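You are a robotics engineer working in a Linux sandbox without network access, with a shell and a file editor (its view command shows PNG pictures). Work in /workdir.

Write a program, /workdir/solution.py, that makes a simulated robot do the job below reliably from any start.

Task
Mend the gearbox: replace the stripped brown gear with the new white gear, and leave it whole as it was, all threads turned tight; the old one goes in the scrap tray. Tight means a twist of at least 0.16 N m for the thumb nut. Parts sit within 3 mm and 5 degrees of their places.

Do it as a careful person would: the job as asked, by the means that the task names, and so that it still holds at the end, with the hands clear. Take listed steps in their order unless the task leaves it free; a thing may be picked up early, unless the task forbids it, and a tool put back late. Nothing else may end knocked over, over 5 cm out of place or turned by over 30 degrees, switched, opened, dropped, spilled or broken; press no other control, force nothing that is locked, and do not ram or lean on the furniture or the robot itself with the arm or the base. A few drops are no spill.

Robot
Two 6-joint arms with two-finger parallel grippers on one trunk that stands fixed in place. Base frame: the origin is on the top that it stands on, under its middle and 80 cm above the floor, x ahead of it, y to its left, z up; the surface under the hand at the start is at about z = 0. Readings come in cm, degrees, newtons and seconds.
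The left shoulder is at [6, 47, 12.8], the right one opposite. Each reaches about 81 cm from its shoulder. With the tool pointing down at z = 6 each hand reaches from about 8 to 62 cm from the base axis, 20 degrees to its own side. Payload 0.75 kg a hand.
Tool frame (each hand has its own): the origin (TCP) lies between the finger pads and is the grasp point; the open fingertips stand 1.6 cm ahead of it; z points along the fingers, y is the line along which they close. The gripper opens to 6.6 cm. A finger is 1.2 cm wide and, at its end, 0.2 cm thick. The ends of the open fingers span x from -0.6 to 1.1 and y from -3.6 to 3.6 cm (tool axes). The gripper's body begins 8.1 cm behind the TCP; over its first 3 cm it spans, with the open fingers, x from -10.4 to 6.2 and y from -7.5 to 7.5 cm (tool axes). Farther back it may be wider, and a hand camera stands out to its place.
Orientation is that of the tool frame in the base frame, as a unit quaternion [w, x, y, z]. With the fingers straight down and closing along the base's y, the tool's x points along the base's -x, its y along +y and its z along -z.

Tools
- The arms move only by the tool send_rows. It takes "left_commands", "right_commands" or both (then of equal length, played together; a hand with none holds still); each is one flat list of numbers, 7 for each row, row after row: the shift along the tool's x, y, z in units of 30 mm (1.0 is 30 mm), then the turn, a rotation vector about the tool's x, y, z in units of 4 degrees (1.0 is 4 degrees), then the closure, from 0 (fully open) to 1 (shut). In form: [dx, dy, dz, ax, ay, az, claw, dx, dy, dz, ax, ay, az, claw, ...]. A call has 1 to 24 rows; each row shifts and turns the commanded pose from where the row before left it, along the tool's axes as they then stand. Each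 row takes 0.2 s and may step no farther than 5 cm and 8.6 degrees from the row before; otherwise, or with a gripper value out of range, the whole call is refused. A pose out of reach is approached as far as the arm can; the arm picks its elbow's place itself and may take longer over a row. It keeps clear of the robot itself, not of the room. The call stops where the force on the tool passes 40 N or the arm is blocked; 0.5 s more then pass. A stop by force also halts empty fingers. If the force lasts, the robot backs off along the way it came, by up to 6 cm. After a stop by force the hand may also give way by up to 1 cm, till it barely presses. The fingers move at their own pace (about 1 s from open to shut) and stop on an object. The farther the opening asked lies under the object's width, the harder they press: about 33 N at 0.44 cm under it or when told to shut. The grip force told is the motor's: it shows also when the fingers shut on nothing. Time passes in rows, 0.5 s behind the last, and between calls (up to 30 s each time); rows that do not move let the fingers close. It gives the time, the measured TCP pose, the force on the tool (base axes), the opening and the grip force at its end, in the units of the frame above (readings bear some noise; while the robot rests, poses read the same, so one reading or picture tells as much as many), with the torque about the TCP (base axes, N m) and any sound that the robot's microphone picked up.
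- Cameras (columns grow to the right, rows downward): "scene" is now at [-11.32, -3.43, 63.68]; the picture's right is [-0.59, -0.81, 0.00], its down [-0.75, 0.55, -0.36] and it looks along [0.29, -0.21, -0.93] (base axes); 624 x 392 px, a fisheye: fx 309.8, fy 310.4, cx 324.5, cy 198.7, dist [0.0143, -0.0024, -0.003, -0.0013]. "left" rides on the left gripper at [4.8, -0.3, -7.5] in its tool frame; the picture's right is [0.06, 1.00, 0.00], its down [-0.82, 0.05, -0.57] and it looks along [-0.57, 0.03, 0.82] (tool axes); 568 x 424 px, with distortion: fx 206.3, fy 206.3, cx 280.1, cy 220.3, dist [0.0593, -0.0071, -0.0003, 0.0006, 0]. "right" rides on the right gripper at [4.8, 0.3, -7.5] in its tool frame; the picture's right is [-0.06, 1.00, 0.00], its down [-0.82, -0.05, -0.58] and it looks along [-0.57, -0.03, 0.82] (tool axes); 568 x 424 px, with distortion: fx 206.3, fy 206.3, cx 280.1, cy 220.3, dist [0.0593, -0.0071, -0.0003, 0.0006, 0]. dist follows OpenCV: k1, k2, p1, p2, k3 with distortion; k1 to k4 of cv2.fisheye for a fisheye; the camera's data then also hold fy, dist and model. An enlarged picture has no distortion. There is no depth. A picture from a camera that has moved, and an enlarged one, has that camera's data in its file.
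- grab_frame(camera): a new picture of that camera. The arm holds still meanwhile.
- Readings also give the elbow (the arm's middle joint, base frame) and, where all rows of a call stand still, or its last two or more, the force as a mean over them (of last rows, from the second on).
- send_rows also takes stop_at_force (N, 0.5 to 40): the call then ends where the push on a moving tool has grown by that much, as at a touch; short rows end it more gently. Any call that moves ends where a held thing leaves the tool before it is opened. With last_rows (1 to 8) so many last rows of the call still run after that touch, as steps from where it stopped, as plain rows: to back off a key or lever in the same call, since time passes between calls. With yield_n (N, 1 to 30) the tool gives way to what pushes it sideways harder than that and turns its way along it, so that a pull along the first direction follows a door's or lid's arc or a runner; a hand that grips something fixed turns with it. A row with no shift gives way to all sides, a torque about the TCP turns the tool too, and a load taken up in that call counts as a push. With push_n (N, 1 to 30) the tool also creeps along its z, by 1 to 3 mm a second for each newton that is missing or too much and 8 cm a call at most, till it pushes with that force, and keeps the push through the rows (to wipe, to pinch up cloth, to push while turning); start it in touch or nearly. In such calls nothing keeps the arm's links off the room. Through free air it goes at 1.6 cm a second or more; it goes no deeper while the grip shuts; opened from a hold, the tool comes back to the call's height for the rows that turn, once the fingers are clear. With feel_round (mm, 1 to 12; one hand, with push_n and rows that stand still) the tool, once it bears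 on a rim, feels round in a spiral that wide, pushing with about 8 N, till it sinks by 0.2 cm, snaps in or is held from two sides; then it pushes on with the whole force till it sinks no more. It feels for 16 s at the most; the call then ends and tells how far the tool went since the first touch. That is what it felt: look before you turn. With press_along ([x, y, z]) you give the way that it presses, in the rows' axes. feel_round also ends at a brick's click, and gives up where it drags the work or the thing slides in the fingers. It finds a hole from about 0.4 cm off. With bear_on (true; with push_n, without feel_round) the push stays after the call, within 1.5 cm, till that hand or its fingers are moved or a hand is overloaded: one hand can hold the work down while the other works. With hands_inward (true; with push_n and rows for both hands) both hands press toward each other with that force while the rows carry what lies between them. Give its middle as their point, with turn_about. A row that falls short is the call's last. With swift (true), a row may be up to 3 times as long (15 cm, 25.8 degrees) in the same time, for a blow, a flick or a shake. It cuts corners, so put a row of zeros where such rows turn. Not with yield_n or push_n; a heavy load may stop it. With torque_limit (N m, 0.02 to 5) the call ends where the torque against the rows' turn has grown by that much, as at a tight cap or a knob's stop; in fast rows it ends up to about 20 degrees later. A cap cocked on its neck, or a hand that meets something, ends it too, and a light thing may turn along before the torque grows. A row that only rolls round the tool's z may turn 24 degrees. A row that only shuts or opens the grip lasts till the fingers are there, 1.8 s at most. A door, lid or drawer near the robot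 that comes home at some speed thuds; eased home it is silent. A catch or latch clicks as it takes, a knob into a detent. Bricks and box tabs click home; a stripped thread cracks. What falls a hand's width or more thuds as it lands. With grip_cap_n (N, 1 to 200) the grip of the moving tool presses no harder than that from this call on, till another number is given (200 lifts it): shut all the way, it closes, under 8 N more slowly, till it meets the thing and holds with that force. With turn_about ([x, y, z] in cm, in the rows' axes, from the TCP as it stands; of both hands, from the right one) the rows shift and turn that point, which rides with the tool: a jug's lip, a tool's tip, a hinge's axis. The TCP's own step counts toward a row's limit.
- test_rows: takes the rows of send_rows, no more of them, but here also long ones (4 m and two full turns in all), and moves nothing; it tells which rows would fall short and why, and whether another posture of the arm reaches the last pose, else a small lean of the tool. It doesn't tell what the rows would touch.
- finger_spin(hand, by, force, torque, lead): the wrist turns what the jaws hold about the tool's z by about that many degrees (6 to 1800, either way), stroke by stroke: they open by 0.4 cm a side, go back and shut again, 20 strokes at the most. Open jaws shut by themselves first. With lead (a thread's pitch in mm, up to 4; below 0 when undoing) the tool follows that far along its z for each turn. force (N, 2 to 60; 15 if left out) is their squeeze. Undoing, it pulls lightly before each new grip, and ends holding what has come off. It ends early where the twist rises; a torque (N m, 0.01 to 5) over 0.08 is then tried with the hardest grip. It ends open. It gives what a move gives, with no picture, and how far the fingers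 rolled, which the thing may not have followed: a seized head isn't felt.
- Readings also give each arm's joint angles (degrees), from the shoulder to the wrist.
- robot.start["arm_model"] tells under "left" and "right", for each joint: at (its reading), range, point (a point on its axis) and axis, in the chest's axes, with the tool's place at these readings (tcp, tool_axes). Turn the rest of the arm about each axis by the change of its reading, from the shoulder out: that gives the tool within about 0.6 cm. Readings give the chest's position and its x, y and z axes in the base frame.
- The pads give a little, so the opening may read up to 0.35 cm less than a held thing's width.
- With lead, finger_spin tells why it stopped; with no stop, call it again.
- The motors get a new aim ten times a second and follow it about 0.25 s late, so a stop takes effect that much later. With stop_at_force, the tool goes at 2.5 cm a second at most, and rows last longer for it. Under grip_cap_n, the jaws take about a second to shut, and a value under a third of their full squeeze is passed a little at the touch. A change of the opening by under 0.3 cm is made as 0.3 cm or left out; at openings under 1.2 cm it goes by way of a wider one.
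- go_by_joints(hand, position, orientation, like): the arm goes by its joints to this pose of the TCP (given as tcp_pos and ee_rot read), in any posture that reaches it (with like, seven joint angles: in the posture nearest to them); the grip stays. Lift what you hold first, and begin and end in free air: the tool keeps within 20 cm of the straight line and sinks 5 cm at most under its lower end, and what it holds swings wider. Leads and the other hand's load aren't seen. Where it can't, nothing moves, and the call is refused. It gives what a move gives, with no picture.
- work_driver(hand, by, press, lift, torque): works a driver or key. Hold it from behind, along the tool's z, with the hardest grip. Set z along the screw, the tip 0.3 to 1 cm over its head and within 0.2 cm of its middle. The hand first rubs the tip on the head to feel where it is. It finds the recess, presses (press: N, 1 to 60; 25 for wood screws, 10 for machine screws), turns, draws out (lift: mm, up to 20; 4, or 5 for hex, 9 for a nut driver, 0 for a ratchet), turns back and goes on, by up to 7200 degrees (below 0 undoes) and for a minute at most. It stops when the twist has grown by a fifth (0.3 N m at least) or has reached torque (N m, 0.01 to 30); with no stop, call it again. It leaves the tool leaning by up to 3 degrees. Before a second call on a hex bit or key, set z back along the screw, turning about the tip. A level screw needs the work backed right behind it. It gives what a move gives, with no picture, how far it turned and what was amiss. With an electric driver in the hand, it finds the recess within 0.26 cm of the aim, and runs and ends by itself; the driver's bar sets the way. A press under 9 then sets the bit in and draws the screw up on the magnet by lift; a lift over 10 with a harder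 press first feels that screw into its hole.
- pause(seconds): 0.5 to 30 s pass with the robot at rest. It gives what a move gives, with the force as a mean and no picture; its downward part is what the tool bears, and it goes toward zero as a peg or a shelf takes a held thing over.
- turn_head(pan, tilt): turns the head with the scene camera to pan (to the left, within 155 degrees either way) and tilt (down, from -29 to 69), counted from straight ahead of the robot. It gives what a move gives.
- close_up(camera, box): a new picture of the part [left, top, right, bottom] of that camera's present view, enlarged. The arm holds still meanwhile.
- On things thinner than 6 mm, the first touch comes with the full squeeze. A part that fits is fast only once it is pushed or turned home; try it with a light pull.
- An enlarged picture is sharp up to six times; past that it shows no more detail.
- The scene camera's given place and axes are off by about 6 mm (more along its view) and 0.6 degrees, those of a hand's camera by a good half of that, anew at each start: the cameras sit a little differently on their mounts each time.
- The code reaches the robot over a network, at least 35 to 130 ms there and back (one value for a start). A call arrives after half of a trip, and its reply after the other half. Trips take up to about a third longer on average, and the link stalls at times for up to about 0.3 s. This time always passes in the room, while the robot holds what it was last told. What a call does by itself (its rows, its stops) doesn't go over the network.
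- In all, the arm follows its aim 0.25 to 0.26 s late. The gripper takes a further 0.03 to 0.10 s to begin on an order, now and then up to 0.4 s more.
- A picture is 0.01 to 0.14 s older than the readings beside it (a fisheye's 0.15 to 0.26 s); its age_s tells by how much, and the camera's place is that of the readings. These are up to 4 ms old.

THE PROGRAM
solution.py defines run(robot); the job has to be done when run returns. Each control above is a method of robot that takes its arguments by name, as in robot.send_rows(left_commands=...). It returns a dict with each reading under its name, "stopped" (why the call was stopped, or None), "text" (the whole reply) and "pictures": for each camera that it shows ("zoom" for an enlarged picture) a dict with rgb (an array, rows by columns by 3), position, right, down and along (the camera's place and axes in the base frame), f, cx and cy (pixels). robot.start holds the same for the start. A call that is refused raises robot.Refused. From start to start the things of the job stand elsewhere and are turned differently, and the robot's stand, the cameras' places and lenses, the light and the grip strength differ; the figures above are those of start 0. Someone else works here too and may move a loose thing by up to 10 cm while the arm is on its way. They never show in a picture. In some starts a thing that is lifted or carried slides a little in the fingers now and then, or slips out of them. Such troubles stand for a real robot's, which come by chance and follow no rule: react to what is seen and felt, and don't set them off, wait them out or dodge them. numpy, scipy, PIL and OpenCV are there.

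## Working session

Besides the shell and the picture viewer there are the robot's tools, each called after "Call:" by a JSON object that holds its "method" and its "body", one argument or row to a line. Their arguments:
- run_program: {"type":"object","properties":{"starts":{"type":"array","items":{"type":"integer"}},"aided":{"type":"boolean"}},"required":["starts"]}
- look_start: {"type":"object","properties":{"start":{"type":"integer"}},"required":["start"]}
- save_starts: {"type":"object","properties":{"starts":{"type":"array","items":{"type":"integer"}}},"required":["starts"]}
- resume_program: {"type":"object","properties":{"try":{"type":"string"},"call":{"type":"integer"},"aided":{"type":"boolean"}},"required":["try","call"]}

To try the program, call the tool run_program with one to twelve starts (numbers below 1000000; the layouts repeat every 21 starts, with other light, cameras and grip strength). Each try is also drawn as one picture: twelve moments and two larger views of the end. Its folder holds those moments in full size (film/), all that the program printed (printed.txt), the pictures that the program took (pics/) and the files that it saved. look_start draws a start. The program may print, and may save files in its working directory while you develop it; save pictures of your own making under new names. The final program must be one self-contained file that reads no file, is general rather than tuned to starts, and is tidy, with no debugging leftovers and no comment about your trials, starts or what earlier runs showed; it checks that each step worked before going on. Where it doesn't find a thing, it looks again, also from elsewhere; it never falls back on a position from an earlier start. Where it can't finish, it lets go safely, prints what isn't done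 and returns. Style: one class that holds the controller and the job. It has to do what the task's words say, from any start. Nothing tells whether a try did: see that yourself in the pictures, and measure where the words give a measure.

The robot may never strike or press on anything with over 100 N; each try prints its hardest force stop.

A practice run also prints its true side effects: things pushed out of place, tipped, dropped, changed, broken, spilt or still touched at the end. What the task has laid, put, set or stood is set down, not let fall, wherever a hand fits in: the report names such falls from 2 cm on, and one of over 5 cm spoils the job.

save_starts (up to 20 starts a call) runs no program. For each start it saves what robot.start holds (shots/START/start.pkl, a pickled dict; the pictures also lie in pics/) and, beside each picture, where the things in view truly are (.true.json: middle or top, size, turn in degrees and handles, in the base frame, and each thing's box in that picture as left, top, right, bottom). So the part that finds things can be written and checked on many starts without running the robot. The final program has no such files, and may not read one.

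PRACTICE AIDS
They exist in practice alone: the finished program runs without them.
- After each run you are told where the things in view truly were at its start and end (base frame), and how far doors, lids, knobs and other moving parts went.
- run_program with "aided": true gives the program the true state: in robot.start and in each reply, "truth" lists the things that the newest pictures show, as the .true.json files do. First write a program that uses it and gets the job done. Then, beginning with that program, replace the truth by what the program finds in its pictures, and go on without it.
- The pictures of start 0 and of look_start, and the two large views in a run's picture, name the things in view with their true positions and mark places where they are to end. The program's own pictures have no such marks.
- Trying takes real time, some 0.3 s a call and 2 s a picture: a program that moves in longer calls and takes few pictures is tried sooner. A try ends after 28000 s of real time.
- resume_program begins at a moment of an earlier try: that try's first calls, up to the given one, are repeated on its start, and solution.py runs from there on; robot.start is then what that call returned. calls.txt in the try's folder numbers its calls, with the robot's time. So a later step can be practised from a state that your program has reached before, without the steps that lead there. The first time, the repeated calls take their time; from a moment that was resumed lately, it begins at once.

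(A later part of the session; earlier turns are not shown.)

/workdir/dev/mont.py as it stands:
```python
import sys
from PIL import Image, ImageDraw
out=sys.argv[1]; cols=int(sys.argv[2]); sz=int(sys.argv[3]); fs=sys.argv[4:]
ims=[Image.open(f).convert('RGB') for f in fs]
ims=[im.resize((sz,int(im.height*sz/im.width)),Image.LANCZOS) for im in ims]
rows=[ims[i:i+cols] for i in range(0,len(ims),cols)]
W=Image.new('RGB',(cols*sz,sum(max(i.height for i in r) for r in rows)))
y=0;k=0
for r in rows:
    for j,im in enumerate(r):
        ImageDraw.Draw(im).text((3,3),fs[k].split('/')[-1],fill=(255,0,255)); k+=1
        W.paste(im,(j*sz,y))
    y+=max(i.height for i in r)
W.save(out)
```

Call:
{"method": "run_program", "body": {
  "starts": [0,7,12,2,3,4],
  "aided": true
}}

```text
start 0: the program ran to its end; ended at 739 s after 538 calls; force stops 0; side effects: none; picture: runs/018_start0/film.png
truly, at the start (base frame, cm): gearbox base middle [19.4, -9.4, 3.4], turned -101.0 degrees; brass pinion middle [20.5, -4.1, 3.5], turned -101.0 degrees; white gear middle [15.1, 19.3, 1.2], turned 13.0 degrees; black output wheel middle [18.7, -13.1, 3.5], turned -101.0 degrees; bearing bar middle [19.4, -9.4, 5.3], turned -101.0 degrees; thumb nut middle [21.2, -0.8, 6.4], turned -101.0 degrees; thumb nut middle [17.7, -18.0, 6.4], turned -101.0 degrees; stripped brown gear middle [19.7, -7.8, 3.5], turned -94.0 degrees; scrap tray top [0.0, -21.0, 0.4], turned -90.0 degrees; spray bottle trigger middle [38.7, -49.1, 22.5], turned to -0.0 degrees (shut 0.0, open 20.0); spray bottle middle [40.0, -52.5, 13.5], turned -70.0 degrees; usb stick middle [34.5, 9.5, 0.4], turned -87.0 degrees; usb stick middle [40.0, 10.0, 0.4], turned -96.0 degrees; bench scale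 tare button middle [33.9, -15.5, 1.9], slid to -0.0 (shut 0.0, open 0.2); bench scale middle [42.5, -10.0, 0.9], turned -90.0 degrees; steel parts dish middle [39.0, -29.0, 2.1], turned -90.0 degrees
truly, at the end (base frame, cm): gearbox base middle [19.4, -9.4, 3.4], turned -101.0 degrees; brass pinion middle [20.5, -4.1, 3.5], turned -99.0 degrees; white gear middle [19.7, -7.8, 3.5], turned 22.0 degrees; black output wheel middle [18.7, -13.1, 3.5], turned -99.0 degrees; bearing bar middle [19.4, -9.4, 5.3], turned -101.0 degrees; thumb nut middle [21.2, -0.8, 6.3], turned 141.0 degrees; thumb nut middle [17.7, -18.0, 6.3], turned -165.0 degrees; stripped brown gear middle [-0.1, -21.6, 1.6], turned -75.0 degrees; scrap tray top [0.0, -21.0, 0.4], turned -90.0 degrees; dowel pin middle [36.4, 33.9, 2.9], turned -90.0 degrees; dowel pin middle [36.4, 39.1, 2.9], turned -90.0 degrees; pin stand middle [39.0, 36.5, 0.9], turned -90.0 degrees; sponge middle [26.0, -52.0, 1.6]; dowel pin middle [41.6, 33.9, 2.9], turned -90.0 degrees; dowel pin middle [41.6, 39.1, 2.9], turned -90.0 degrees; steel parts dish middle [39.0, -29.0, 2.1], turned -90.0 degrees
truly, parts that move: spray bottle trigger turns from 0 (shut) to 20 (open) degrees: -0 at the start, -0 to -0 on the way, -0 at the end; bench scale tare button slides from 0 (shut) to 2 (open) mm: -0 at the start, -0 to -0 on the way, -0 at the end
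The gearbox is mended.

start 7: the program ran to its end; ended at 431 s after 286 calls; force stops 0; side effects: none; picture: runs/018_start7/film.png
truly, at the start (base frame, cm): gearbox base middle [11.4, 11.0, 3.4], turned -91.0 degrees; white gear middle [1.5, 14.5, 1.2], turned 29.0 degrees; black output wheel middle [11.3, 7.2, 3.5], turned -91.0 degrees; bearing bar middle [11.4, 11.0, 5.3], turned -91.0 degrees; thumb nut middle [11.5, 19.8, 6.4], turned -91.0 degrees; thumb nut middle [11.2, 2.2, 6.4], turned -91.0 degrees; stripped brown gear middle [11.4, 12.6, 3.5], turned -84.0 degrees; scrap tray top [13.4, -20.2, 0.4], turned -105.0 degrees; usb stick middle [34.5, 9.5, 0.4], turned -87.0 degrees; usb stick middle [40.0, 10.0, 0.4], turned -96.0 degrees; bench scale tare button middle [33.9, -15.5, 1.9], slid to -0.0 (shut 0.0, open 0.2); bench scale middle [42.5, -10.0, 0.9], turned -90.0 degrees; usb stick middle [45.5, 10.0, 0.4], turned -82.0 degrees; usb stick middle [34.0, 20.0, 0.4], turned -94.0 degrees; usb stick middle [39.5, 19.5, 0.4], turned -85.0 degrees; usb stick middle [45.0, 20.0, 0.4], turned -102.0 degrees
truly, at the end (base frame, cm): gearbox base middle [11.4, 11.0, 3.4], turned -91.0 degrees; brass pinion middle [11.5, 16.4, 3.5], turned -91.0 degrees; white gear middle [1.5, 14.5, 1.2], turned 29.0 degrees; black output wheel middle [11.3, 7.2, 3.5], turned -91.0 degrees; bearing bar middle [22.9, 17.4, 0.4], turned -61.0 degrees; thumb nut middle [4.1, 24.8, 0.7], turned -142.0 degrees; thumb nut middle [21.6, 7.6, 0.7], turned -105.0 degrees; stripped brown gear middle [20.5, 0.6, 1.2], turned -61.0 degrees; scrap tray top [13.4, -20.2, 0.4], turned -105.0 degrees; spray bottle trigger middle [38.7, -49.1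, 22.5], turned to -0.0 degrees (shut 0.0, open 20.0); dowel pin middle [36.4, 33.9, 2.9], turned -90.0 degrees; dowel pin middle [36.4, 39.1, 2.9], turned -90.0 degrees; sponge middle [26.0, -52.0, 1.6]; steel parts dish middle [39.0, -29.0, 2.1], turned -90.0 degrees; pin stand middle [39.0, 36.5, 0.9], turned -90.0 degrees; dowel pin middle [41.6, 33.9, 2.9], turned -90.0 degrees
truly, parts that move: bench scale tare button slides from 0 (shut) to 2 (open) mm: -0 at the start, -0 to -0 on the way, -0 at the end; spray bottle trigger turns from 0 (shut) to 20 (open) degrees: -0 at the start, -0 to -0 on the way, -0 at the end
Trouble: the right fingers aren't seen clearly.
Trouble: the right fingers aren't seen clearly.
Trouble: the right fingers aren't seen clearly.
Trouble: the right fingers aren't seen clearly.
Trouble: the right fingers aren't seen clearly.
Not done: scrap brown gear, fit white gear, fit bar, fasten first nut, fasten second nut, finish job

start 12: the program ran to its end; ended at 736 s after 570 calls; force stops 0; side effects: none; picture: runs/018_start12/film.png
truly, at the start (base frame, cm): gearbox base middle [22.6, 21.2, 3.4], turned -98.0 degrees; brass pinion middle [23.3, 26.6, 3.5], turned -98.0 degrees; white gear middle [23.3, 1.9, 1.2], turned 152.0 degrees; black output wheel middle [22.1, 17.4, 3.5], turned -98.0 degrees; bearing bar middle [22.6, 21.2, 5.3], turned -98.0 degrees; thumb nut middle [23.8, 29.9, 6.4], turned -98.0 degrees; thumb nut middle [21.4, 12.5, 6.4], turned -98.0 degrees; stripped brown gear middle [22.8, 22.8, 3.5], turned -90.0 degrees; scrap tray top [15.1, -14.2, 0.4], turned 128.0 degrees; spray bottle trigger middle [38.7, -44.1, 22.5], turned to -0.0 degrees (shut 0.0, open 20.0);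 spray bottle middle [40.0, -47.5, 13.5], turned -70.0 degrees; index table disc middle [61.5, -38.0, 7.3], turned to 0.0 degrees (shut 0.0, open 360.0); sponge middle [26.0, -47.0, 1.6]; steel parts dish middle [39.0, -24.0, 2.1], turned -90.0 degrees; dowel pin middle [36.4, 38.9, 2.9], turned -90.0 degrees; dowel pin middle [36.4, 44.1, 2.9], turned -90.0 degrees
truly, at the end (base frame, cm): gearbox base middle [23.2, 30.6, 3.4], turned -111.0 degrees; brass pinion middle [25.1, 35.7, 3.5], turned -111.0 degrees; white gear middle [23.8, 32.2, 3.5], turned 107.0 degrees; black output wheel middle [21.9, 27.1, 3.5], turned -112.0 degrees; bearing bar middle [23.2, 30.7, 5.3], turned -111.0 degrees; thumb nut middle [26.3, 38.9, 6.3], turned 142.0 degrees; thumb nut middle [20.8, 4.7, 0.7], turned 127.0 degrees; stripped brown gear middle [14.2, -14.1, 1.6], turned -82.0 degrees; scrap tray top [15.1, -14.2, 0.4], turned 128.0 degrees; spray bottle trigger middle [38.7, -44.1, 22.5], turned to -0.0 degrees (shut 0.0, open 20.0); dowel pin middle [36.4, 38.9, 2.9], turned -90.0 degrees; sponge middle [26.0, -47.0, 1.6]; usb stick middle [34.0, 25.0, 0.4], turned -94.0 degrees; spray bottle middle [40.0, -47.5, 13.5], turned -70.0 degrees; dowel pin middle [41.6, 38.9, 2.9], turned -90.0 degrees; pin stand middle [39.0, 41.5, 0.9], turned -90.0 degrees
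truly, parts that move: spray bottle trigger turns from 0 (shut) to 20 (open) degrees: -0 at the start, -0 to -0 on the way, -0 at the end; index table disc turns from 0 (shut) to 360 (open) degrees: 0 at the start, 0 to 0 on the way, 0 at the end; bench scale tare button slides from 0 (shut) to 2 (open) mm: -0 at the start, -0 to -0 on the way, -0 at the end
Trouble: the bar slipped out of the fingers.
Trouble: the fingers missed the second nut.
Trouble: the fingers missed the second nut.
Trouble: the fingers missed the second nut.
Trouble: the fingers missed the second nut.
Trouble: the fingers missed the second nut.
Not done: fasten second nut, finish job
Trouble: the left arm was stopped on its way.

start 2: the program ran to its end; ended at 745 s after 534 calls; force stops 0; side effects: none; picture: runs/018_start2/film.png
truly, at the start (base frame, cm): gearbox base middle [17.4, 6.3, 3.4], turned -49.0 degrees; brass pinion middle [13.8, 10.4, 3.5], turned -49.0 degrees; white gear middle [4.7, 22.7, 1.2], turned -62.0 degrees; black output wheel middle [19.9, 3.5, 3.5], turned -49.0 degrees; bearing bar middle [17.4, 6.3, 5.3], turned -49.0 degrees; thumb nut middle [11.5, 12.9, 6.4], turned -49.0 degrees; thumb nut middle [23.2, -0.3, 6.4], turned -49.0 degrees; stripped brown gear middle [16.3, 7.6, 3.5], turned -41.0 degrees; scrap tray top [10.6, -19.9, 0.4], turned -109.0 degrees; dowel pin middle [36.4, 33.9, 2.9], turned -90.0 degrees; bench scale tare button middle [33.9, -15.5, 1.9], slid to -0.0 (shut 0.0, open 0.2); dowel pin middle [41.6, 33.9, 2.9], turned -90.0 degrees; dowel pin middle [36.4, 39.1, 2.9], turned -90.0 degrees; usb stick middle [34.0, 20.0, 0.4], turned -94.0 degrees; bench scale middle [42.5, -10.0, 0.9], turned -90.0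 degrees; usb stick middle [39.5, 19.5, 0.4], turned -85.0 degrees
truly, at the end (base frame, cm): gearbox base middle [17.4, 6.3, 3.4], turned -48.0 degrees; brass pinion middle [13.8, 10.4, 3.5], turned -48.0 degrees; white gear middle [16.3, 7.6, 3.5], turned -11.0 degrees; black output wheel middle [19.9, 3.5, 3.5], turned -48.0 degrees; bearing bar middle [17.4, 6.3, 5.3], turned -49.0 degrees; thumb nut middle [11.5, 12.9, 6.3], turned -92.0 degrees; thumb nut middle [23.2, -0.2, 6.3], turned -144.0 degrees; stripped brown gear middle [10.8, -19.9, 1.6], turned -65.0 degrees; scrap tray top [10.6, -19.9, 0.4], turned -109.0 degrees; dowel pin middle [36.4, 33.9, 2.9], turned -90.0 degrees; dowel pin middle [36.4, 39.1, 2.9], turned -90.0 degrees; sponge middle [26.0, -52.0, 1.6]; pin stand middle [39.0, 36.5, 0.9], turned -90.0 degrees; dowel pin middle [41.6, 33.9, 2.9], turned -90.0 degrees; steel parts dish middle [39.0, -29.0, 2.1], turned -90.0 degrees; dowel pin middle [41.6, 39.1, 2.9], turned -90.0 degrees
truly, parts that move: bench scale tare button slides from 0 (shut) to 2 (open) mm: -0 at the start, -0 to -0 on the way, -0 at the end
Trouble: the brown gear isn't seen where it should be.
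The gearbox is mended.

start 3: the program ran to its end; ended at 824 s after 601 calls; force stops 0; side effects: none; picture: runs/018_start3/film.png
truly, at the start (base frame, cm): gearbox base middle [18.6, 5.0, 3.4], turned -71.0 degrees; brass pinion middle [16.8, 10.1, 3.5], turned -71.0 degrees; white gear middle [6.3, 26.6, 1.2], turned 45.0 degrees; black output wheel middle [19.9, 1.4, 3.5], turned -71.0 degrees; bearing bar middle [18.6, 5.0, 5.3], turned -71.0 degrees; thumb nut middle [15.7, 13.3, 6.4], turned -71.0 degrees; thumb nut middle [21.5, -3.4, 6.4], turned -71.0 degrees; stripped brown gear middle [18.1, 6.5, 3.5], turned -63.0 degrees; scrap tray top [0.0, -16.0, 0.4], turned -90.0 degrees; bench scale tare button middle [33.9, -10.5, 1.9], slid to -0.0 (shut 0.0, open 0.2); bench scale middle [42.5, -5.0, 0.9], turned -90.0 degrees; usb stick middle [34.5, 14.5, 0.4], turned -87.0 degrees; usb stick middle [34.0, 25.0, 0.4], turned -94.0 degrees; steel parts dish middle [39.0, -24.0, 2.1], turned -90.0 degrees; usb stick middle [40.0, 15.0, 0.4], turned -96.0 degrees; usb stick middle [39.5, 24.5, 0.4], turned -85.0 degrees
truly, at the end (base frame, cm): gearbox base middle [18.6, 4.9, 3.4], turned -71.0 degrees; brass pinion middle [16.8, 10.1, 3.5], turned -71.0 degrees; white gear middle [18.1, 6.5, 3.5], turned 72.0 degrees; black output wheel middle [19.8, 1.4, 3.5], turned -71.0 degrees; bearing bar middle [18.6, 5.0, 5.3], turned -71.0 degrees; thumb nut middle [15.7, 13.3, 6.3], turned 117.0 degrees; thumb nut middle [21.4, -3.4, 6.3], turned -85.0 degrees; stripped brown gear middle [0.1, -15.3, 1.6], turned 60.0 degrees; scrap tray top [0.0, -16.0, 0.4], turned -90.0 degrees; spray bottle trigger middle [38.7, -44.1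, 22.5], turned to -0.0 degrees (shut 0.0, open 20.0); dowel pin middle [36.4, 38.9, 2.9], turned -90.0 degrees; sponge middle [26.0, -47.0, 1.6]; spray bottle middle [40.0, -47.5, 13.5], turned -70.0 degrees; usb stick middle [34.0, 25.0, 0.4], turned -94.0 degrees; dowel pin middle [41.6, 38.9, 2.9], turned -90.0 degrees; pin stand middle [39.0, 41.5, 0.9], turned -90.0 degrees
truly, parts that move: bench scale tare button slides from 0 (shut) to 2 (open) mm: -0 at the start, -0 to -0 on the way, -0 at the end; spray bottle trigger turns from 0 (shut) to 20 (open) degrees: -0 at the start, -0 to -0 on the way, -0 at the end
Trouble: the bar doesn't go home.
Trouble: the gearbox isn't seen where it should be.
Trouble: the gearbox isn't seen where it should be.
The gearbox is mended.

start 4: the program ran to its end; ended at 701 s after 483 calls; force stops 0; side effects: none; picture: runs/018_start4/film.png
truly, at the start (base frame, cm): gearbox base middle [22.5, -15.2, 3.4], turned -100.0 degrees; brass pinion middle [23.4, -9.9, 3.5], turned -100.0 degrees; white gear middle [21.1, 17.3, 1.2], turned -65.0 degrees; black output wheel middle [21.8, -19.0, 3.5], turned -100.0 degrees; bearing bar middle [22.5, -15.2, 5.3], turned -100.0 degrees; thumb nut middle [24.0, -6.6, 6.4], turned -100.0 degrees; thumb nut middle [20.9, -23.9, 6.4], turned -100.0 degrees; stripped brown gear middle [22.7, -13.6, 3.5], turned -93.0 degrees; scrap tray top [0.0, -21.0, 0.4], turned -90.0 degrees; spray bottle trigger middle [38.7, -49.1, 22.5], turned to -0.0 degrees (shut 0.0, open 20.0); spray bottle middle [40.0, -52.5, 13.5], turned -70.0 degrees; dowel pin middle [41.6, 39.1, 2.9], turned -90.0 degrees; dowel pin middle [36.4, 39.1, 2.9], turned -90.0 degrees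; dowel pin middle [41.6, 33.9, 2.9], turned -90.0 degrees; dowel pin middle [36.4, 33.9, 2.9], turned -90.0 degrees; pin stand middle [39.0, 36.5, 0.9], turned -90.0 degrees
truly, at the end (base frame, cm): gearbox base middle [22.5, -15.2, 3.4], turned -100.0 degrees; brass pinion middle [23.4, -9.9, 3.5], turned -100.0 degrees; white gear middle [22.7, -13.7, 3.5], turned -62.0 degrees; black output wheel middle [21.8, -19.0, 3.5], turned -100.0 degrees; bearing bar middle [22.5, -15.2, 5.3], turned -100.0 degrees; thumb nut middle [24.0, -6.6, 6.3], turned 151.0 degrees; thumb nut middle [20.9, -23.9, 6.3], turned -132.0 degrees; stripped brown gear middle [0.0, -21.1, 1.6], turned -75.0 degrees; scrap tray top [0.0, -21.0, 0.4], turned -90.0 degrees; dowel pin middle [36.4, 33.9, 2.9], turned -90.0 degrees; dowel pin middle [36.4, 39.1, 2.9], turned -90.0 degrees; sponge middle [26.0, -52.0, 1.6]; pin stand middle [39.0, 36.5, 0.9], turned -90.0 degrees; steel parts dish middle [39.0, -29.0, 2.1], turned -90.0 degrees; dowel pin middle [41.6, 33.9, 2.9], turned -90.0 degrees; dowel pin middle [41.6, 39.1, 2.9], turned -90.0 degrees
truly, parts that move: spray bottle trigger turns from 0 (shut) to 20 (open) degrees: -0 at the start, -0 to -0 on the way, -0 at the end; index table disc turns from 0 (shut) to 360 (open) degrees: 0 at the start, 0 to 0 on the way, 0 at the end; bench scale tare button slides from 0 (shut) to 2 (open) mm: -0 at the start, -0 to -0 on the way, -0 at the end
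The gearbox is mended.
```

```bash
cd /workdir && sed -n '/fasten first/,$p' runs/018_start0/dev.txt | cut -c1-150 | grep -v KEPT | head -70
```

```text
===== fasten first nut
[333] first nut  n  88 share 0.83 surprise 0.5 [-0.    0.13 -0.05 -0.09 -0.15  0.06]
[335] first nut  n  88 share 0.62 surprise 0.8 [ 0.03 -0.02  0.08  0.11 -0.29 -0.09]
[337] ease None to z 1.85 left [ 0.   -0.02  0.01] calls 1 F [-0.3, 1.0, 3.0]
[341] gearbox    n 125 share 0.91 surprise 1.2 [ 0.18  0.04  0.02  0.37 -0.38 -0.08]
[343] first nut  n  66 share 0.61 surprise 0.8 [ 0.01 -0.    0.07  0.02 -0.05  0.  ]
[353] settle [-0.01 -0.14 -0.08] yaw 0.03 calls 10
[354] ease first nut to z 8.09 left [0.08 0.01 0.41] calls 1 F [-0.1, 2.1, 1.9]
[357] gearbox    n 130 share 0.92 surprise 0.5 [ 0.03 -0.    0.05  0.07 -0.07 -0.05]
[359] first nut  n  66 share 0.61 surprise 0.3 [-0.01  0.    0.02  0.04  0.09 -0.  ]
[366] settle [0.01 0.02 0.09] yaw -0.17 calls 7
  >> 367 send_rows stopped in row 8 (right hand): the force on the tool changed by as much as was asked; the commanded pose now lies on the row's lin
[368] ease first nut to z 8.07 left [0.01 0.02 0.3 ] calls 2 F [2.1, 2.1, 2.5]
[372] gearbox    n 215 share 0.90 surprise 1.1 [-0.06 -0.03  0.01 -0.12 -0.08 -0.23]
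[377] gearbox    n 252 share 0.89 surprise 2.3 [-0.15 -0.02 -0.02 -0.02 -0.02 -0.3 ]
[383] stroke first nut 164 -> -163 True rise 0.51 w 2.26 T 0.07 F [2.8, 5.9, 1.3] before [(-132.0, 7.0)]
[386] gearbox    n 249 share 0.88 surprise 0.6 [-0.   -0.01  0.01  0.01  0.03  0.15]
[390] stroke first nut 163 -> -163 True rise 0.42 w 2.26 T 0.11 F [2.7, 6.9, -1.7] before [(-100.0, 6.9)]
[393] gearbox    n 249 share 0.87 surprise 0.9 [-0.07  0.02 -0.    0.01  0.09  0.01]
[399] stroke first nut 163 -> -163 True rise 0.33 w 2.26 T 0.1 F [0.9, 5.2, -0.1] before [(-66.0, 6.8)]
[404] gearbox    n 246 share 0.87 surprise 0.8 [ 0.07  0.04 -0.01  0.03 -0.1   0.06]
[409] stroke first nut 163 -> -163 True rise 0.24 w 2.26 T 0.02 F [2.4, 3.9, -0.2] before [(-32.0, 6.7)]
[412] gearbox    n 252 share 0.86 surprise 0.7 [ 0.02 -0.05  0.01 -0.   -0.06 -0.02]
[418] stroke first nut 163 -> -163 True rise 0.15 w 2.22 T 0.06 F [2.4, 5.4, 1.1] before [(3.0, 6.6)]
[421] gearbox    n 246 share 0.84 surprise 0.3 [-0.02  0.03  0.01  0.03  0.02  0.03]
[427] stroke first nut 163 -> -164 True rise 0.06 w 2.22 T 0.07 F [-0.8, -0.5, 1.3] before [(37.0, 6.5)]
[430] gearbox    n 251 share 0.84 surprise 0.5 [-0.    0.02 -0.01 -0.03 -0.   -0.09]
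  >> 433 send_rows stopped in row 18 (right hand): the torque grew by the amount asked; the commanded pose is now the measured one
[433] stroke first nut 164 -> -123 False rise 0.00 w 2.22 T -0.25 F [0.4, 1.9, 2.8] before [(70.0, 6.4)]
[436] gearbox    n 252 share 0.85 surprise 0.5 [-0.02 -0.03  0.   -0.02 -0.   -0.05]
  >> 442 send_rows stopped in row 4 (right hand): the torque grew by the amount asked; the commanded pose is now the measured one
[442] stroke first nut 163 -> 159 False rise 0.00 w 2.26 T -0.21 F [1.3, 2.9, 2.4] before [(142.0, 6.3)]
===== fasten second nut
[448] second nut n  88 share 0.76 surprise 0.6 [-0.1   0.2  -0.11 -0.    0.05  0.04]
[450] second nut n  88 share 0.55 surprise 1.0 [ 0.02 -0.06  0.08  0.06 -0.24 -0.11]
[451] second nut n  88 share 0.66 surprise 1.0 [ 0.01 -0.07  0.1   0.03 -0.37 -0.01]
[453] ease None to z 1.85 left [ 0.01  0.11 -0.15] calls 1 F [-0.1, 0.8, 1.6]
[460] gearbox    n 305 share 0.84 surprise 1.4 [ 0.38 -0.12 -0.18 -0.27 -0.52  0.25]
[462] second nut n  67 share 0.63 surprise 0.3 [ 0.   -0.01 -0.01  0.01 -0.19  0.  ]
[472] settle [ 0.03  0.04 -0.08] yaw 0.11 calls 10
[473] ease second nut to z 8.21 left [-0.01  0.04  0.08] calls 1 F [1.1, 1.8, 2.4]
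[477] gearbox    n 451 share 0.87 surprise 0.6 [-0.05 -0.03 -0.03 -0.03 -0.01  0.01]
[482] gearbox    n 188 share 0.87 surprise 2.6 [-0.2   0.09  0.02  0.06  0.18 -0.38]
[485] stroke second nut 164 -> -162 True rise 0.51 w 2.22 T 0.1 F [-0.6, 0.6, 2.2] before [(-123.0, 7.0)]
[488] gearbox    n 194 share 0.87 surprise 0.4 [-0.03  0.02  0.02  0.01  0.05 -0.09]
[493] stroke second nut 163 -> -164 True rise 0.42 w 2.22 T 0.06 F [0.6, 3.4, -0.3] before [(-88.0, 6.9)]
[496] gearbox    n 193 share 0.86 surprise 0.2 [-0.02 -0.    0.02  0.    0.05  0.  ]
[501] stroke second nut 163 -> -163 True rise 0.33 w 2.22 T 0.1 F [0.9, 2.1, -0.3] before [(-55.0, 6.8)]
[504] gearbox    n 196 share 0.83 surprise 0.6 [ 0.02 -0.03 -0.   -0.01 -0.04 -0.06]
[508] stroke second nut 163 -> -163 True rise 0.24 w 2.22 T 0.05 F [0.9, 3.2, 0.0] before [(-22.0, 6.7)]
[511] gearbox    n 195 share 0.85 surprise 0.4 [-0.01  0.02  0.   -0.   -0.    0.04]
[515] stroke second nut 163 -> -162 True rise 0.15 w 2.26 T 0.06 F [-0.1, 4.3, 3.2] before [(10.0, 6.6)]
[518] gearbox    n 191 share 0.83 surprise 0.4 [ 0.03  0.01 -0.02 -0.   -0.05  0.  ]
[522] stroke second nut 162 -> -163 True rise 0.06 w 2.26 T 0.06 F [1.9, 4.4, 0.4] before [(43.0, 6.5)]
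[525] gearbox    n 190 share 0.84 surprise 0.5 [ 0.02  0.01 -0.   -0.01 -0.01  0.08]
  >> 528 send_rows stopped in row 15 (right hand): the torque grew by the amount asked; the commanded pose is now the measured one
[528] stroke second nut 164 -> -94 False rise 0.00 w 2.22 T -0.28 F [-0.4, 0.0, -0.9] before [(77.0, 6.4)]
[531] gearbox    n 190 share 0.86 surprise 0.4 [-0.03 -0.01  0.   -0.02  0.01  0.01]
  >> 534 send_rows stopped in row 3 (right hand): the torque grew by the amount asked; the commanded pose is now the measured one
[534] stroke second nut 164 -> 162 False rise 0.00 w 2.26 T -0.16 F [0.6, 0.4, 0.9] before [(-165.0, 6.3)]
===== finish job
The gearbox is mended.
```

```bash
cd /workdir && sed -n '/fit bar/,$p' runs/018_start12/dev.txt | cut -c1-150 | grep -v "truth" | grep -v "stroke" | head -120
```

```text
===== fit bar
[243] bar        n 171 share 0.89 surprise 0.9 [ 0.69  0.09 -0.04  0.   -0.03 -0.03]
[245] bar        n 149 share 0.91 surprise 0.9 [ 0.04  0.09  0.04 -0.08  0.04  0.06]
[247] ease None to z 1.78 left [-0.04  0.01 -0.09] calls 1 F [-0.2, -0.8, 1.7]
  >> 249 send_rows stopped in row 6 (left hand): the held thing left the tool; the commanded pose is now the measured one
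Trouble: the bar slipped out of the fingers.
KEPT before recover 249 t 358.2
gearbox at [22.  21.6], match 0.57
tray at [ 15.2 -13.6], match 0.59
bar at [ 4.2 21.8], match 0.86
first nut at [13.  26.8], match 0.59
second nut at [12.6  8.6], match 0.73
[261] bar        n 168 share 0.92 surprise 0.9 [ 0.67  0.   -0.06  0.02 -0.07  0.01]
[263] bar        n 149 share 0.90 surprise 0.4 [ 0.04  0.01  0.04 -0.06  0.05  0.07]
[265] ease None to z 1.78 left [-0.06  0.01  0.04] calls 1 F [-1.4, -0.8, 2.4]
[269] gearbox    n  95 share 0.74 surprise 1.2 [ 0.14  0.41 -0.23 -0.02  0.24  0.92]
[271] bar        n 130 share 0.89 surprise 0.4 [ 0.03  0.    0.02 -0.01 -0.14  0.11]
[273] settle [ 0.03 -0.01 -0.03] yaw 0.05 calls 2
[274] ease bar to z 8.12 left [-0.01  0.    0.02] calls 1 F [0.7, -0.2, 2.0]
  >> 275 send_rows stopped in row 11 (left hand): the force on the tool changed by as much as was asked; the commanded pose now lies on the row's lin
  >> 276 send_rows stopped in row 3 (left hand): the force on the tool changed by as much as was asked; the commanded pose now lies on the row's line
[276] ease bar to z 6.62 left [ 0.   -0.07  0.31] calls 2 F [0.5, 0.1, 0.7]
  >> 278 send_rows stopped in row 4 (left hand): the force on the tool changed by as much as was asked; the commanded pose now lies on the row's line
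[278] ease bar to z 6.62 left [ 0.03 -0.07  0.32] calls 1 F [0.3, -0.9, 0.0]
  >> 280 send_rows stopped in row 3 (left hand): the force on the tool changed by as much as was asked; the commanded pose now lies on the row's line
[280] ease bar to z 6.62 left [0.01 0.04 0.32] calls 1 F [-0.5, 0.1, 1.3]
  >> 282 send_rows stopped in row 3 (left hand): the force on the tool changed by as much as was asked; the commanded pose now lies on the row's line
[282] ease bar to z 6.62 left [-0.01 -0.06  0.32] calls 1 F [1.6, -0.9, -1.4]
  >> 284 send_rows stopped in row 3 (left hand): the force on the tool changed by as much as was asked; the commanded pose now lies on the row's line
[284] ease bar to z 6.62 left [0.04 0.04 0.32] calls 1 F [-0.5, -0.5, 0.9]
  >> 286 send_rows stopped in row 3 (left hand): the force on the tool changed by as much as was asked; the commanded pose now lies on the row's line
[286] ease bar to z 6.62 left [ 0.04 -0.06  0.32] calls 1 F [0.4, -0.7, -3.1]
  >> 288 send_rows stopped in row 4 (left hand): the force on the tool changed by as much as was asked; the commanded pose now lies on the row's line
  >> 289 send_rows stopped in row 3 (left hand): the force on the tool changed by as much as was asked; the commanded pose now lies on the row's line
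[289] ease bar to z 6.62 left [0.08 0.03 0.3 ] calls 2 F [1.1, -0.1, -2.4]
KEPT fit 290 t 413.4
===== fasten first nut
[294] first nut  n  88 share 0.76 surprise 1.0 [ 0.61 -0.33  0.14 -0.16 -0.64  0.04]
[296] first nut  n  88 share 0.56 surprise 1.1 [ 0.06  0.04  0.11 -0.04 -0.41  0.11]
[298] ease None to z 1.85 left [-0.01 -0.02  0.02] calls 1 F [1.0, -1.2, 1.7]
[302] gearbox    n 235 share 0.91 surprise 1.3 [-0.17 -0.3  -0.13 -0.06  0.52 -0.33]
[304] first nut  n  66 share 0.55 surprise 0.7 [ 0.02  0.01  0.05 -0.03 -0.11 -0.  ]
[305] first nut  n  67 share 0.73 surprise 1.2 [ 0.23  0.01 -0.17 -0.16 -3.84 -0.01]
[315] settle [0.   0.12 0.04] yaw -0.22 calls 10
  >> 316 send_rows stopped in row 7 (left hand): the force on the tool changed by as much as was asked; the commanded pose now lies on the row's line
  >> 317 send_rows stopped in row 4 (left hand): the force on the tool changed by as much as was asked; the commanded pose now lies on the row's line
[317] ease first nut to z 8.29 left [0.13 0.01 0.45] calls 2 F [0.5, -1.2, 1.0]
[320] gearbox    n 230 share 0.94 surprise 0.4 [-0.04  0.   -0.01  0.03  0.05  0.1 ]
[322] first nut  n  67 share 0.61 surprise 0.1 [0.   0.   0.   0.01 0.07 0.  ]
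[328] settle [-0.03 -0.02  0.01] yaw 0.17 calls 6
  >> 329 send_rows stopped in row 6 (left hand): the force on the tool changed by as much as was asked; the commanded pose now lies on the row's line
  >> 330 send_rows stopped in row 3 (left hand): the force on the tool changed by as much as was asked; the commanded pose now lies on the row's line
[330] ease first nut to z 8.29 left [0.03 0.06 0.47] calls 2 F [-0.1, 0.0, 1.5]
[333] gearbox    n 227 share 0.93 surprise 0.3 [0.01 0.01 0.01 0.06 0.   0.01]
[335] first nut  n  67 share 0.66 surprise 0.2 [ 0.   -0.   -0.   -0.09  0.06  0.02]
[345] settle [-0.11 -0.02  0.08] yaw 0.02 calls 10
  >> 346 send_rows stopped in row 7 (left hand): the force on the tool changed by as much as was asked; the commanded pose now lies on the row's line
  >> 347 send_rows stopped in row 3 (left hand): the force on the tool changed by as much as was asked; the commanded pose now lies on the row's line
[347] ease first nut to z 8.30 left [-0.07  0.09  0.44] calls 2 F [-0.3, 0.5, 1.5]
[350] gearbox    n 230 share 0.90 surprise 0.3 [-0.02  0.02 -0.02 -0.01  0.06  0.06]
[352] first nut  n  67 share 0.60 surprise 0.2 [ 0.   -0.   -0.   -0.06 -0.09  0.01]
[354] settle [-0.02 -0.01 -0.  ] yaw 0.14 calls 2
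[355] ease first nut to z 8.28 left [ 0.06 -0.09  0.07] calls 1 F [0.1, -0.3, 1.4]
[359] gearbox    n 378 share 0.91 surprise 1.2 [ 0.1   0.01  0.03 -0.05  0.03 -0.14]
[363] gearbox    n 207 share 0.92 surprise 2.1 [ 0.13  0.06  0.02  0.12 -0.18 -0.31]
[370] gearbox    n 214 share 0.92 surprise 0.6 [ 0.02 -0.02  0.   -0.   -0.06  0.03]
[375] gearbox    n 215 share 0.90 surprise 0.4 [-0.    0.01  0.01  0.01 -0.05  0.  ]
[382] gearbox    n 215 share 0.89 surprise 0.5 [ 0.02  0.    0.01  0.   -0.03  0.12]
[389] gearbox    n 209 share 0.89 surprise 0.5 [-0.04 -0.01 -0.01  0.01  0.03 -0.03]
[396] gearbox    n 213 share 0.89 surprise 0.7 [ 0.02  0.03  0.    0.02 -0.04  0.17]
[401] gearbox    n 214 share 0.87 surprise 0.4 [ 0.01 -0.   -0.   -0.   -0.03 -0.06]
  >> 406 send_rows stopped in row 9 (left hand): the torque grew by the amount asked; the commanded pose is now the measured one
[409] gearbox    n 214 share 0.88 surprise 0.3 [ 0.02 -0.    0.02  0.   -0.04 -0.01]
  >> 415 send_rows stopped in row 4 (left hand): the torque grew by the amount asked; the commanded pose is now the measured one
KEPT fasten 416 t 571.3
===== fasten second nut
[421] second nut n  88 share 0.81 surprise 0.6 [ 0.26  0.32 -0.06 -0.05 -0.02  0.07]
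[423] second nut n  88 share 0.57 surprise 1.1 [ 0.1   0.01  0.13  0.02 -0.2   0.02]
[425] ease None to z 1.85 left [ 0.02  0.05 -0.03] calls 1 F [0.0, -0.6, 2.1]
[429] gearbox    n 115 share 0.70 surprise 1.3 [ 0.29  0.08 -0.12  0.04 -0.31  0.14]
[431] second nut n  65 share 0.60 surprise 0.3 [ 0.02  0.   -0.01  0.01  0.17 -0.  ]
[437] settle [0.   0.01 0.04] yaw 0.16 calls 6
  >> 438 send_rows stopped in row 6 (left hand): the force on the tool changed by as much as was asked; the commanded pose now lies on the row's line
  >> 439 send_rows stopped in row 3 (left hand): the force on the tool changed by as much as was asked; the commanded pose now lies on the row's line
[439] ease second nut to z 8.13 left [-0.08  0.12  0.59] calls 2 F [-0.4, -0.1, 2.1]
[442] gearbox    n 116 share 0.67 surprise 1.4 [ 0.21  0.05 -0.04  0.11 -0.22 -0.04]
[444] second nut n  65 share 0.58 surprise 0.3 [-0.    0.    0.    0.02  0.07 -0.  ]
[445] settle [0.01 0.02 0.01] yaw 0.11 calls 1
  >> 446 send_rows stopped in row 5 (left hand): the force on the tool changed by as much as was asked; the commanded pose now lies on the row's line
  >> 447 send_rows stopped in row 4 (left hand): the force on the tool changed by as much as was asked; the commanded pose now lies on the row's line
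[447] ease second nut to z 8.13 left [0.03 0.19 0.57] calls 2 F [0.5, 0.2, 1.1]
[450] gearbox    n 110 share 0.66 surprise 0.3 [-0.01  0.02  0.    0.03  0.06 -0.  ]
[452] second nut n  64 share 0.61 surprise 2.7 [-0.06 -0.   -0.1   0.04  0.07  0.  ]
[453] settle [-0.02 -0.02 -0.09] yaw -0.04 calls 1
  >> 454 send_rows stopped in row 3 (left hand): the force on the tool changed by as much as was asked; the commanded pose now lies on the row's line
[454] ease second nut to z 8.23 left [-0.14  0.21  0.72] calls 1 F [-0.4, 2.5, 0.3]
[457] gearbox    n 110 share 0.65 surprise 0.5 [-0.   -0.06  0.02 -0.06  0.06  0.01]
[459] second nut n  64 share 0.62 surprise 0.7 [ 0.01  0.   -0.03  0.    0.25  0.  ]
[460] settle [ 0.01 -0.    0.09] yaw -0.06 calls 1
[461] ease second nut to z 8.26 left [ 0.06 -0.01  0.27] calls 1 F [-1.1, 3.1, 6.1]
[465] gearbox    n 215 share 0.44 surprise 0.5 [-0.05 -0.04 -0.03 -0.02  0.13  0.01]
[466] gearbox    n 206 share 0.61 surprise 3.1 [-0.9  -0.06 -0.02 -0.05  0.33  0.14]
[472] gearbox    n 421 share 0.68 surprise 1.5 [ 0.02  0.04  0.08 -0.09  0.24 -0.05]
Trouble: the fingers missed the second nut.
KEPT before recover 476 t 629.6
gearbox at [22.8 21.6], match 0.57
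tray at [ 15.2 -13.6], match 0.59
[488] gearbox    n 291 share 0.71 surprise 1.3 [-0.28 -0.75 -0.02  0.12  0.22  1.39]
[490] gearbox    n 211 share 0.59 surprise 1.3 [-0.02  0.14 -0.02 -0.03  0.   -0.06]
[494] gearbox    n 377 share 0.67 surprise 1.0 [-0.06 -0.01 -0.06 -0.11  0.13 -0.06]
Trouble: the fingers missed the second nut.
KEPT before recover 497 t 653.3
gearbox at [22.8 21.6], match 0.56
tray at [ 15.2 -13.6], match 0.59
[509] gearbox    n 292 share 0.72 surprise 1.2 [-0.07 -0.78  0.07  0.06 -0.06  1.83]
[511] gearbox    n 214 share 0.62 surprise 0.9 [-0.05  0.09  0.03  0.02 -0.02  0.02]
[515] gearbox    n 423 share 0.69 surprise 1.3 [ 0.01  0.07 -0.06 -0.02 -0.14  0.05]
Trouble: the fingers missed the second nut.
KEPT before recover 518 t 677.6
gearbox at [22.8 21.6], match 0.57
```

```bash
cd /workdir && for s in 0 2 3 4 7 12; do echo -n "$s: "; grep "stroke.*True" runs/018_start$s/dev.txt | sed 's/.* T \([-0-9.]*\) F.*/\1/' | tr '\n' ' '; echo; done; echo; grep -n "fingers" runs/018_start7/dev.txt | cut -c1-120 | head -12; echo; grep -B12 -A10 "Trouble" runs/018_start2/dev.txt | cut -c1-140; echo ------; sed -n '/fit bar/,/fasten first/p' runs/018_start3/dev.txt | grep -v ">>" | cut -c1-140
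```

```text
0: -0.03 -0.04 -0.03 -0.03 -0.03 -0.06 -0.01 -0.09 -0.04 -0.05 -0.07 -0.09 -0.07 -0.02 0.07 0.11 0.1 0.02 0.06 0.07 0.1 0.06 0.1 0.05 0.06 0.06 
2: -0.02 -0.04 -0.06 -0.08 -0.03 -0.06 -0.04 -0.08 -0.1 -0.08 -0.11 -0.04 -0.05 -0.05 0.09 0.08 0.08 0.07 0.03 0.08 0.07 0.04 0.09 0.04 0.03 0.02 
3: -0.09 -0.08 -0.06 -0.07 -0.02 -0.06 0.0 -0.1 -0.06 -0.05 -0.07 -0.06 -0.07 -0.07 0.07 0.07 0.06 0.06 0.03 0.05 0.29 0.03 0.05 0.1 0.08 0.05 0.07 
4: -0.1 -0.09 -0.08 -0.05 -0.07 -0.1 -0.08 -0.06 -0.07 -0.09 -0.08 -0.07 -0.1 -0.01 0.07 0.06 0.06 0.13 0.06 0.06 0.03 0.04 0.08 0.02 0.04 0.11 
7: -0.09 -0.09 -0.09 -0.07 -0.07 -0.06 -0.02 -0.05 -0.06 -0.11 -0.03 -0.07 -0.06 -0.01 
12: -0.06 -0.07 -0.08 -0.08 -0.08 -0.06 -0.08 -0.03 -0.03 -0.09 -0.07 -0.07 -0.08 -0.04 0.07 0.06 0.03 0.05 0.08 0.08 

12:[10] fingers    n  66 share 1.00 surprise 2.5 [-0.08  0.15  0.72  0.05  0.03 -0.12]
13:[11] fingers    n  66 share 1.00 surprise 1.6 [-0.01  0.    0.03 -0.1  -0.03 -0.16]
79:[192] fingers    n  66 share 0.64 surprise 1.7 [-0.46 -0.18 -0.1   0.01 -0.06  0.01]
80:[196] fingers    n  66 share 0.65 surprise 1.6 [-0.45 -0.16 -0.11  0.   -0.06  0.01]
81:[200] fingers    n  66 share 0.62 surprise 1.7 [-0.46 -0.17 -0.1   0.01 -0.06  0.01]
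82:Trouble: the right fingers aren't seen clearly.
104:[213] fingers    n  66 share 0.67 surprise 1.7 [-0.46 -0.17 -0.11  0.01 -0.06  0.01]
105:[217] fingers    n  66 share 0.65 surprise 1.6 [-0.46 -0.16 -0.1   0.   -0.06  0.01]
106:[221] fingers    n  66 share 0.64 surprise 2.5 [-0.64 -0.3   0.22 -0.05 -0.05  0.16]
107:Trouble: the right fingers aren't seen clearly.
129:[234] fingers    n  66 share 0.55 surprise 1.7 [-0.47 -0.18 -0.09 -0.   -0.06  0.02]
130:[238] fingers    n  66 share 0.67 surprise 1.6 [-0.46 -0.17 -0.1   0.01 -0.06  0.01]

[187] ease None to z 5.20 left [-0.11  0.16 -0.14] calls 1 F [0.2, -0.2, 1.9]
[192] ease brown gear to z 9.18 left [ 0.01  0.14 -0.12] calls 1 F [0.0, -0.3, -4.0]
[196] brown gear n  99 share 0.63 surprise 1.5 [-0.06  0.03 -0.01  0.03  0.59 -1.7 ]
[197] ease brown gear to z 3.52 left [-0.15  0.18 -0.19] calls 1 F [-0.1, -1.6, 0.3]
[198] ease brown gear to z 2.92 left [-0.06  0.07  0.11] calls 1 F [-1.3, 6.3, 0.9]
[201] brown gear n  96 share 0.76 surprise 0.5 [0.03 0.14 0.04 0.13 0.07 0.12]
[207] fingers    n  66 share 1.00 surprise 2.0 [-0.09 -0.22  0.56  0.    0.02  0.07]
[208] fingers    n  66 share 1.00 surprise 1.3 [-0.01  0.01  0.02 -0.03 -0.03  0.03]
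[212] brown gear n 100 share 0.80 surprise 1.0 [ 0.67  0.08 -0.22  0.98 -1.7   0.45]
[214] brown gear n  95 share 0.00 surprise 0.0 [0. 0. 0. 0. 0. 0.]
[215] brown gear n  95 share 0.00 surprise 0.0 [0. 0. 0. 0. 0. 0.]
[216] brown gear n  95 share 0.00 surprise 0.0 [0. 0. 0. 0. 0. 0.]
Trouble: the brown gear isn't seen where it should be.
KEPT before recover 216 t 296.7
gearbox at [18.   6.4], match 0.69
      truth gearbox base [17.4, 6.3, 3.4] -49.0 0
tray at [ 12.  -19.6], match 0.69
bar at [20.3 19.7], match 0.83
      truth bearing bar [19.7, 19.7, 0.4] -30.0 0
first nut at [ 4.4 14.9], match 0.74
      truth thumb nut [3.5, 14.9, 0.7] -92.0 0
      truth thumb nut [27.4, 9.5, 0.7] -94.0 0
second nut at [28.   9.8], match 0.61
------
===== fit bar
[265] bar        n 110 share 0.90 surprise 1.5 [-0.77  1.13 -0.03  0.07  0.05  0.92]
[267] bar        n 147 share 0.82 surprise 1.1 [ 0.06 -0.07  0.05  0.14 -0.1  -0.28]
[270] ease None to z 1.78 left [ 0.03 -0.08  0.11] calls 1 F [0.2, -0.4, 2.5]
[274] gearbox    n  93 share 0.47 surprise 2.1 [ 0.67  0.06  0.24  0.01 -0.91  0.34]
[275] gearbox    n  93 share 0.65 surprise 1.0 [-0.11 -0.13 -0.27  0.    0.34 -0.21]
[277] bar        n 112 share 0.76 surprise 0.4 [-0.01 -0.01  0.02  0.01  0.16 -0.12]
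[280] settle [ 0.03  0.03 -0.12] yaw 0.08 calls 3
[281] ease bar to z 8.19 left [ 0.01 -0.09  0.21] calls 1 F [-0.3, 0.3, -0.1]
[283] ease bar to z 6.69 left [ 0.05 -0.02  0.35] calls 2 F [0.0, 3.2, 5.4]
[285] ease bar to z 6.69 left [ 0.05 -0.06  0.35] calls 1 F [0.6, -0.3, 1.1]
[287] ease bar to z 6.69 left [-0.   -0.05  0.35] calls 1 F [-0.1, -0.3, 1.6]
[289] ease bar to z 6.69 left [ 0.03 -0.05  0.45] calls 1 F [-0.1, 0.0, -3.2]
[291] ease bar to z 6.69 left [0.01 0.04 0.35] calls 1 F [-0.5, -0.8, 1.6]
[293] ease bar to z 6.69 left [ 0.07 -0.03  0.35] calls 1 F [0.7, -2.3, 8.4]
[295] ease bar to z 6.69 left [ 0.04 -0.02  0.34] calls 1 F [1.0, -1.6, 1.0]
[297] ease bar to z 6.69 left [ 0.06 -0.09  0.36] calls 1 F [0.9, -1.7, 0.9]
[299] ease bar to z 6.69 left [-0.01 -0.02  0.34] calls 1 F [-0.1, -0.5, 1.9]
Trouble: the bar doesn't go home.
KEPT before recover 299 t 424.2
gearbox at [17.6  4. ], match 0.47
      truth gearbox base [18.6, 4.9, 3.4] -71.0 0
tray at [ -0.8 -16.4], match 0.57
first nut at [14.1 19.9], match 0.66
      truth thumb nut [15.1, 21.0, 0.7] -122.0 0
      truth thumb nut [22.1, -11.0, 0.7] -106.0 0
second nut at [ 20.9 -11.5], match 0.65
      truth thumb nut [15.1, 21.0, 0.7] -122.0 0
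      truth thumb nut [22.1, -11.0, 0.7] -106.0 0
[310] bar        n 111 share 0.68 surprise 1.0 [-0.   -0.   -0.   -0.01 -0.41  0.13]
[311] ease bar to z 2.44 left [0.12 0.04 0.02] calls 1 F [0.7, -0.6, 0.3]
[312] ease bar to z 1.84 left [ 0.05 -0.03  0.13] calls 1 F [-0.5, 0.7, 1.3]
[315] bar        n 149 share 0.93 surprise 0.4 [ 0.03  0.05  0.08 -0.03 -0.19  0.18]
[319] bar        n 152 share 0.90 surprise 0.7 [-0.03  0.03 -0.07  0.05  0.02  0.02]
[321] bar        n 147 share 0.95 surprise 1.3 [ 0.04 -0.04  0.12 -0.04 -0.17 -0.09]
[323] ease None to z 1.78 left [0.07 0.01 0.11] calls 1 F [0.2, 0.1, 1.8]
[327] gearbox    n  95 share 0.45 surprise 0.9 [ 0.11  0.67 -0.07  0.03  0.07 -1.68]
[328] gearbox    n  93 share 0.28 surprise 0.5 [-0.17  0.17 -0.09  0.04  0.13 -1.09]
[329] gearbox    n  95 share 0.28 surprise 0.7 [ 0.15  0.59 -0.13  0.05  0.14  1.59]
Trouble: the gearbox isn't seen where it should be.
KEPT before recover 329 t 456.5
gearbox at [17.6  4. ], match 0.47
      truth gearbox base [18.6, 4.9, 3.4] -71.0 0
tray at [ -0.8 -16.4], match 0.57
first nut at [14.1 19.9], match 0.66
      truth thumb nut [15.1, 21.0, 0.7] -122.0 0
      truth thumb nut [22.1, -11.0, 0.7] -106.0 0
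second nut at [ 20.9 -11.5], match 0.65
      truth thumb nut [15.1, 21.0, 0.7] -122.0 0
      truth thumb nut [22.1, -11.0, 0.7] -106.0 0
[339] bar        n 111 share 0.59 surprise 2.3 [-0.18  0.01 -0.13 -0.02  0.73  0.13]
[340] ease bar to z 2.50 left [-0.02  0.01 -0.08] calls 1 F [-0.1, 0.5, 0.6]
[342] ease bar to z 1.90 left [-0.06  0.03  0.2 ] calls 2 F [-0.6, -0.3, 0.2]
[345] bar        n 148 share 0.93 surprise 0.6 [ 0.15 -0.01 -0.07  0.05  0.09 -0.29]
[349] bar        n 152 share 0.89 surprise 0.6 [-0.    0.03 -0.05  0.08 -0.02  0.09]
[351] bar        n 147 share 0.85 surprise 0.9 [-0.01 -0.01  0.06  0.01 -0.05 -0.13]
[353] ease None to z 1.78 left [ 0.02 -0.07 -0.07] calls 1 F [-1.1, 0.7, 5.8]
[357] gearbox    n  95 share 0.52 surprise 1.3 [ 0.16  0.51 -0.32  0.34  0.32 -1.48]
[358] gearbox    n  95 share 0.47 surprise 0.9 [ 0.29  0.57 -0.14  0.07  0.11 -1.41]
[359] gearbox    n  95 share 0.43 surprise 0.6 [ 0.07  0.62 -0.01  0.03  0.   -1.41]
Trouble: the gearbox isn't seen where it should be.
KEPT before recover 359 t 489.2
gearbox at [17.6  4. ], match 0.48
      truth gearbox base [18.6, 4.9, 3.4] -71.0 0
tray at [ -0.8 -16.4], match 0.57
first nut at [14.1 19.9], match 0.66
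      truth thumb nut [15.1, 21.0, 0.7] -122.0 0
      truth thumb nut [22.1, -11.0, 0.7] -106.0 0
second nut at [ 20.9 -11.5], match 0.66
      truth thumb nut [15.1, 21.0, 0.7] -122.0 0
      truth thumb nut [22.1, -11.0, 0.7] -106.0 0
[369] bar        n 113 share 0.56 surprise 0.4 [-0.01 -0.    0.02  0.01 -0.28  0.26]
[370] ease bar to z 2.29 left [-0.06 -0.   -0.05] calls 1 F [0.7, -0.4, 0.1]
[371] ease bar to z 1.69 left [0.03 0.03 0.04] calls 1 F [-0.1, -0.6, 1.9]
[374] bar        n 148 share 0.93 surprise 0.3 [ 0.04  0.01 -0.    0.03  0.11 -0.07]
[378] bar        n 151 share 0.89 surprise 0.4 [-0.03  0.02 -0.04  0.04  0.02 -0.01]
[380] bar        n 147 share 0.88 surprise 0.8 [ 0.02 -0.01  0.07 -0.03 -0.13 -0.08]
[382] ease None to z 1.78 left [ 0.02 -0.1  -0.05] calls 1 F [0.3, 0.3, 2.0]
[387] gearbox    n  95 share 0.40 surprise 0.9 [ 0.13  0.61 -0.1   0.15  0.09 -1.43]
[388] gearbox    n  90 share 0.71 surprise 1.2 [-0.64  0.57 -0.2  -0.13  0.37 -1.73]
[390] bar        n 117 share 0.77 surprise 0.4 [ 0.   -0.01  0.01  0.02  0.3   0.04]
[400] settle [ 0.09  0.06 -0.08] yaw 0.05 calls 10
[401] ease bar to z 8.04 left [0.02 0.06 0.17] calls 1 F [1.2, -1.2, 1.7]
[403] ease bar to z 6.54 left [0.06 0.04 0.27] calls 2 F [0.4, -0.8, 3.4]
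KEPT fit 404 t 539.8
===== fasten first nut
```

```bash
cd /workdir && python3 dev/mont.py /tmp/m1.jpg 3 640 runs/018_start7/fit_192* runs/018_start7/fit_221* runs/018_start3/fit_275* runs/018_start3/fit_328* runs/018_start3/fit_388* runs/018_start12/fit_269* runs/018_start12/fit_429* runs/018_start12/fit_431* runs/018_start12/fit_302*; grep -B3 -A8 "T 0.29" runs/018_start3/dev.txt | cut -c1-140
```

```text
[471] gearbox    n 193 share 0.88 surprise 0.5 [ 0.01  0.04  0.01 -0.   -0.02  0.15]
[475] stroke first nut 163 -> -162 True rise 0.06 w 2.24 T 0.05 F [0.5, -4.5, -0.4] before [(51.0, 6.5)]
[478] gearbox    n 178 share 0.82 surprise 0.5 [-0.02 -0.02 -0.01 -0.05  0.02 -0.04]
[484] stroke first nut 162 -> -164 True rise 0.00 w 2.24 T 0.29 F [0.3, -2.8, -0.5] before [(83.0, 6.4)]
[487] gearbox    n 195 share 0.82 surprise 0.5 [ 0.01 -0.   -0.02  0.02 -0.   -0.11]
  >> 493 send_rows stopped in row 3 (left hand): the torque grew by the amount asked; the commanded pose is now the measured one
[493] stroke first nut 163 -> 159 False rise 0.00 w 2.28 T -0.22 F [0.8, -2.2, 0.9] before [(116.0, 6.3)]
[496] gearbox    n 192 share 0.84 surprise 0.6 [ 0.02 -0.01  0.03 -0.03 -0.04  0.14]
  >> 502 send_rows stopped in row 3 (left hand): the torque grew by the amount asked; the commanded pose is now the measured one
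[502] stroke first nut 164 -> 163 False rise 0.00 w 2.28 T -0.24 F [0.5, -1.1, 0.5] before [(118.0, 6.3)]
KEPT fasten 503 t 678.6
===== fasten second nut
```

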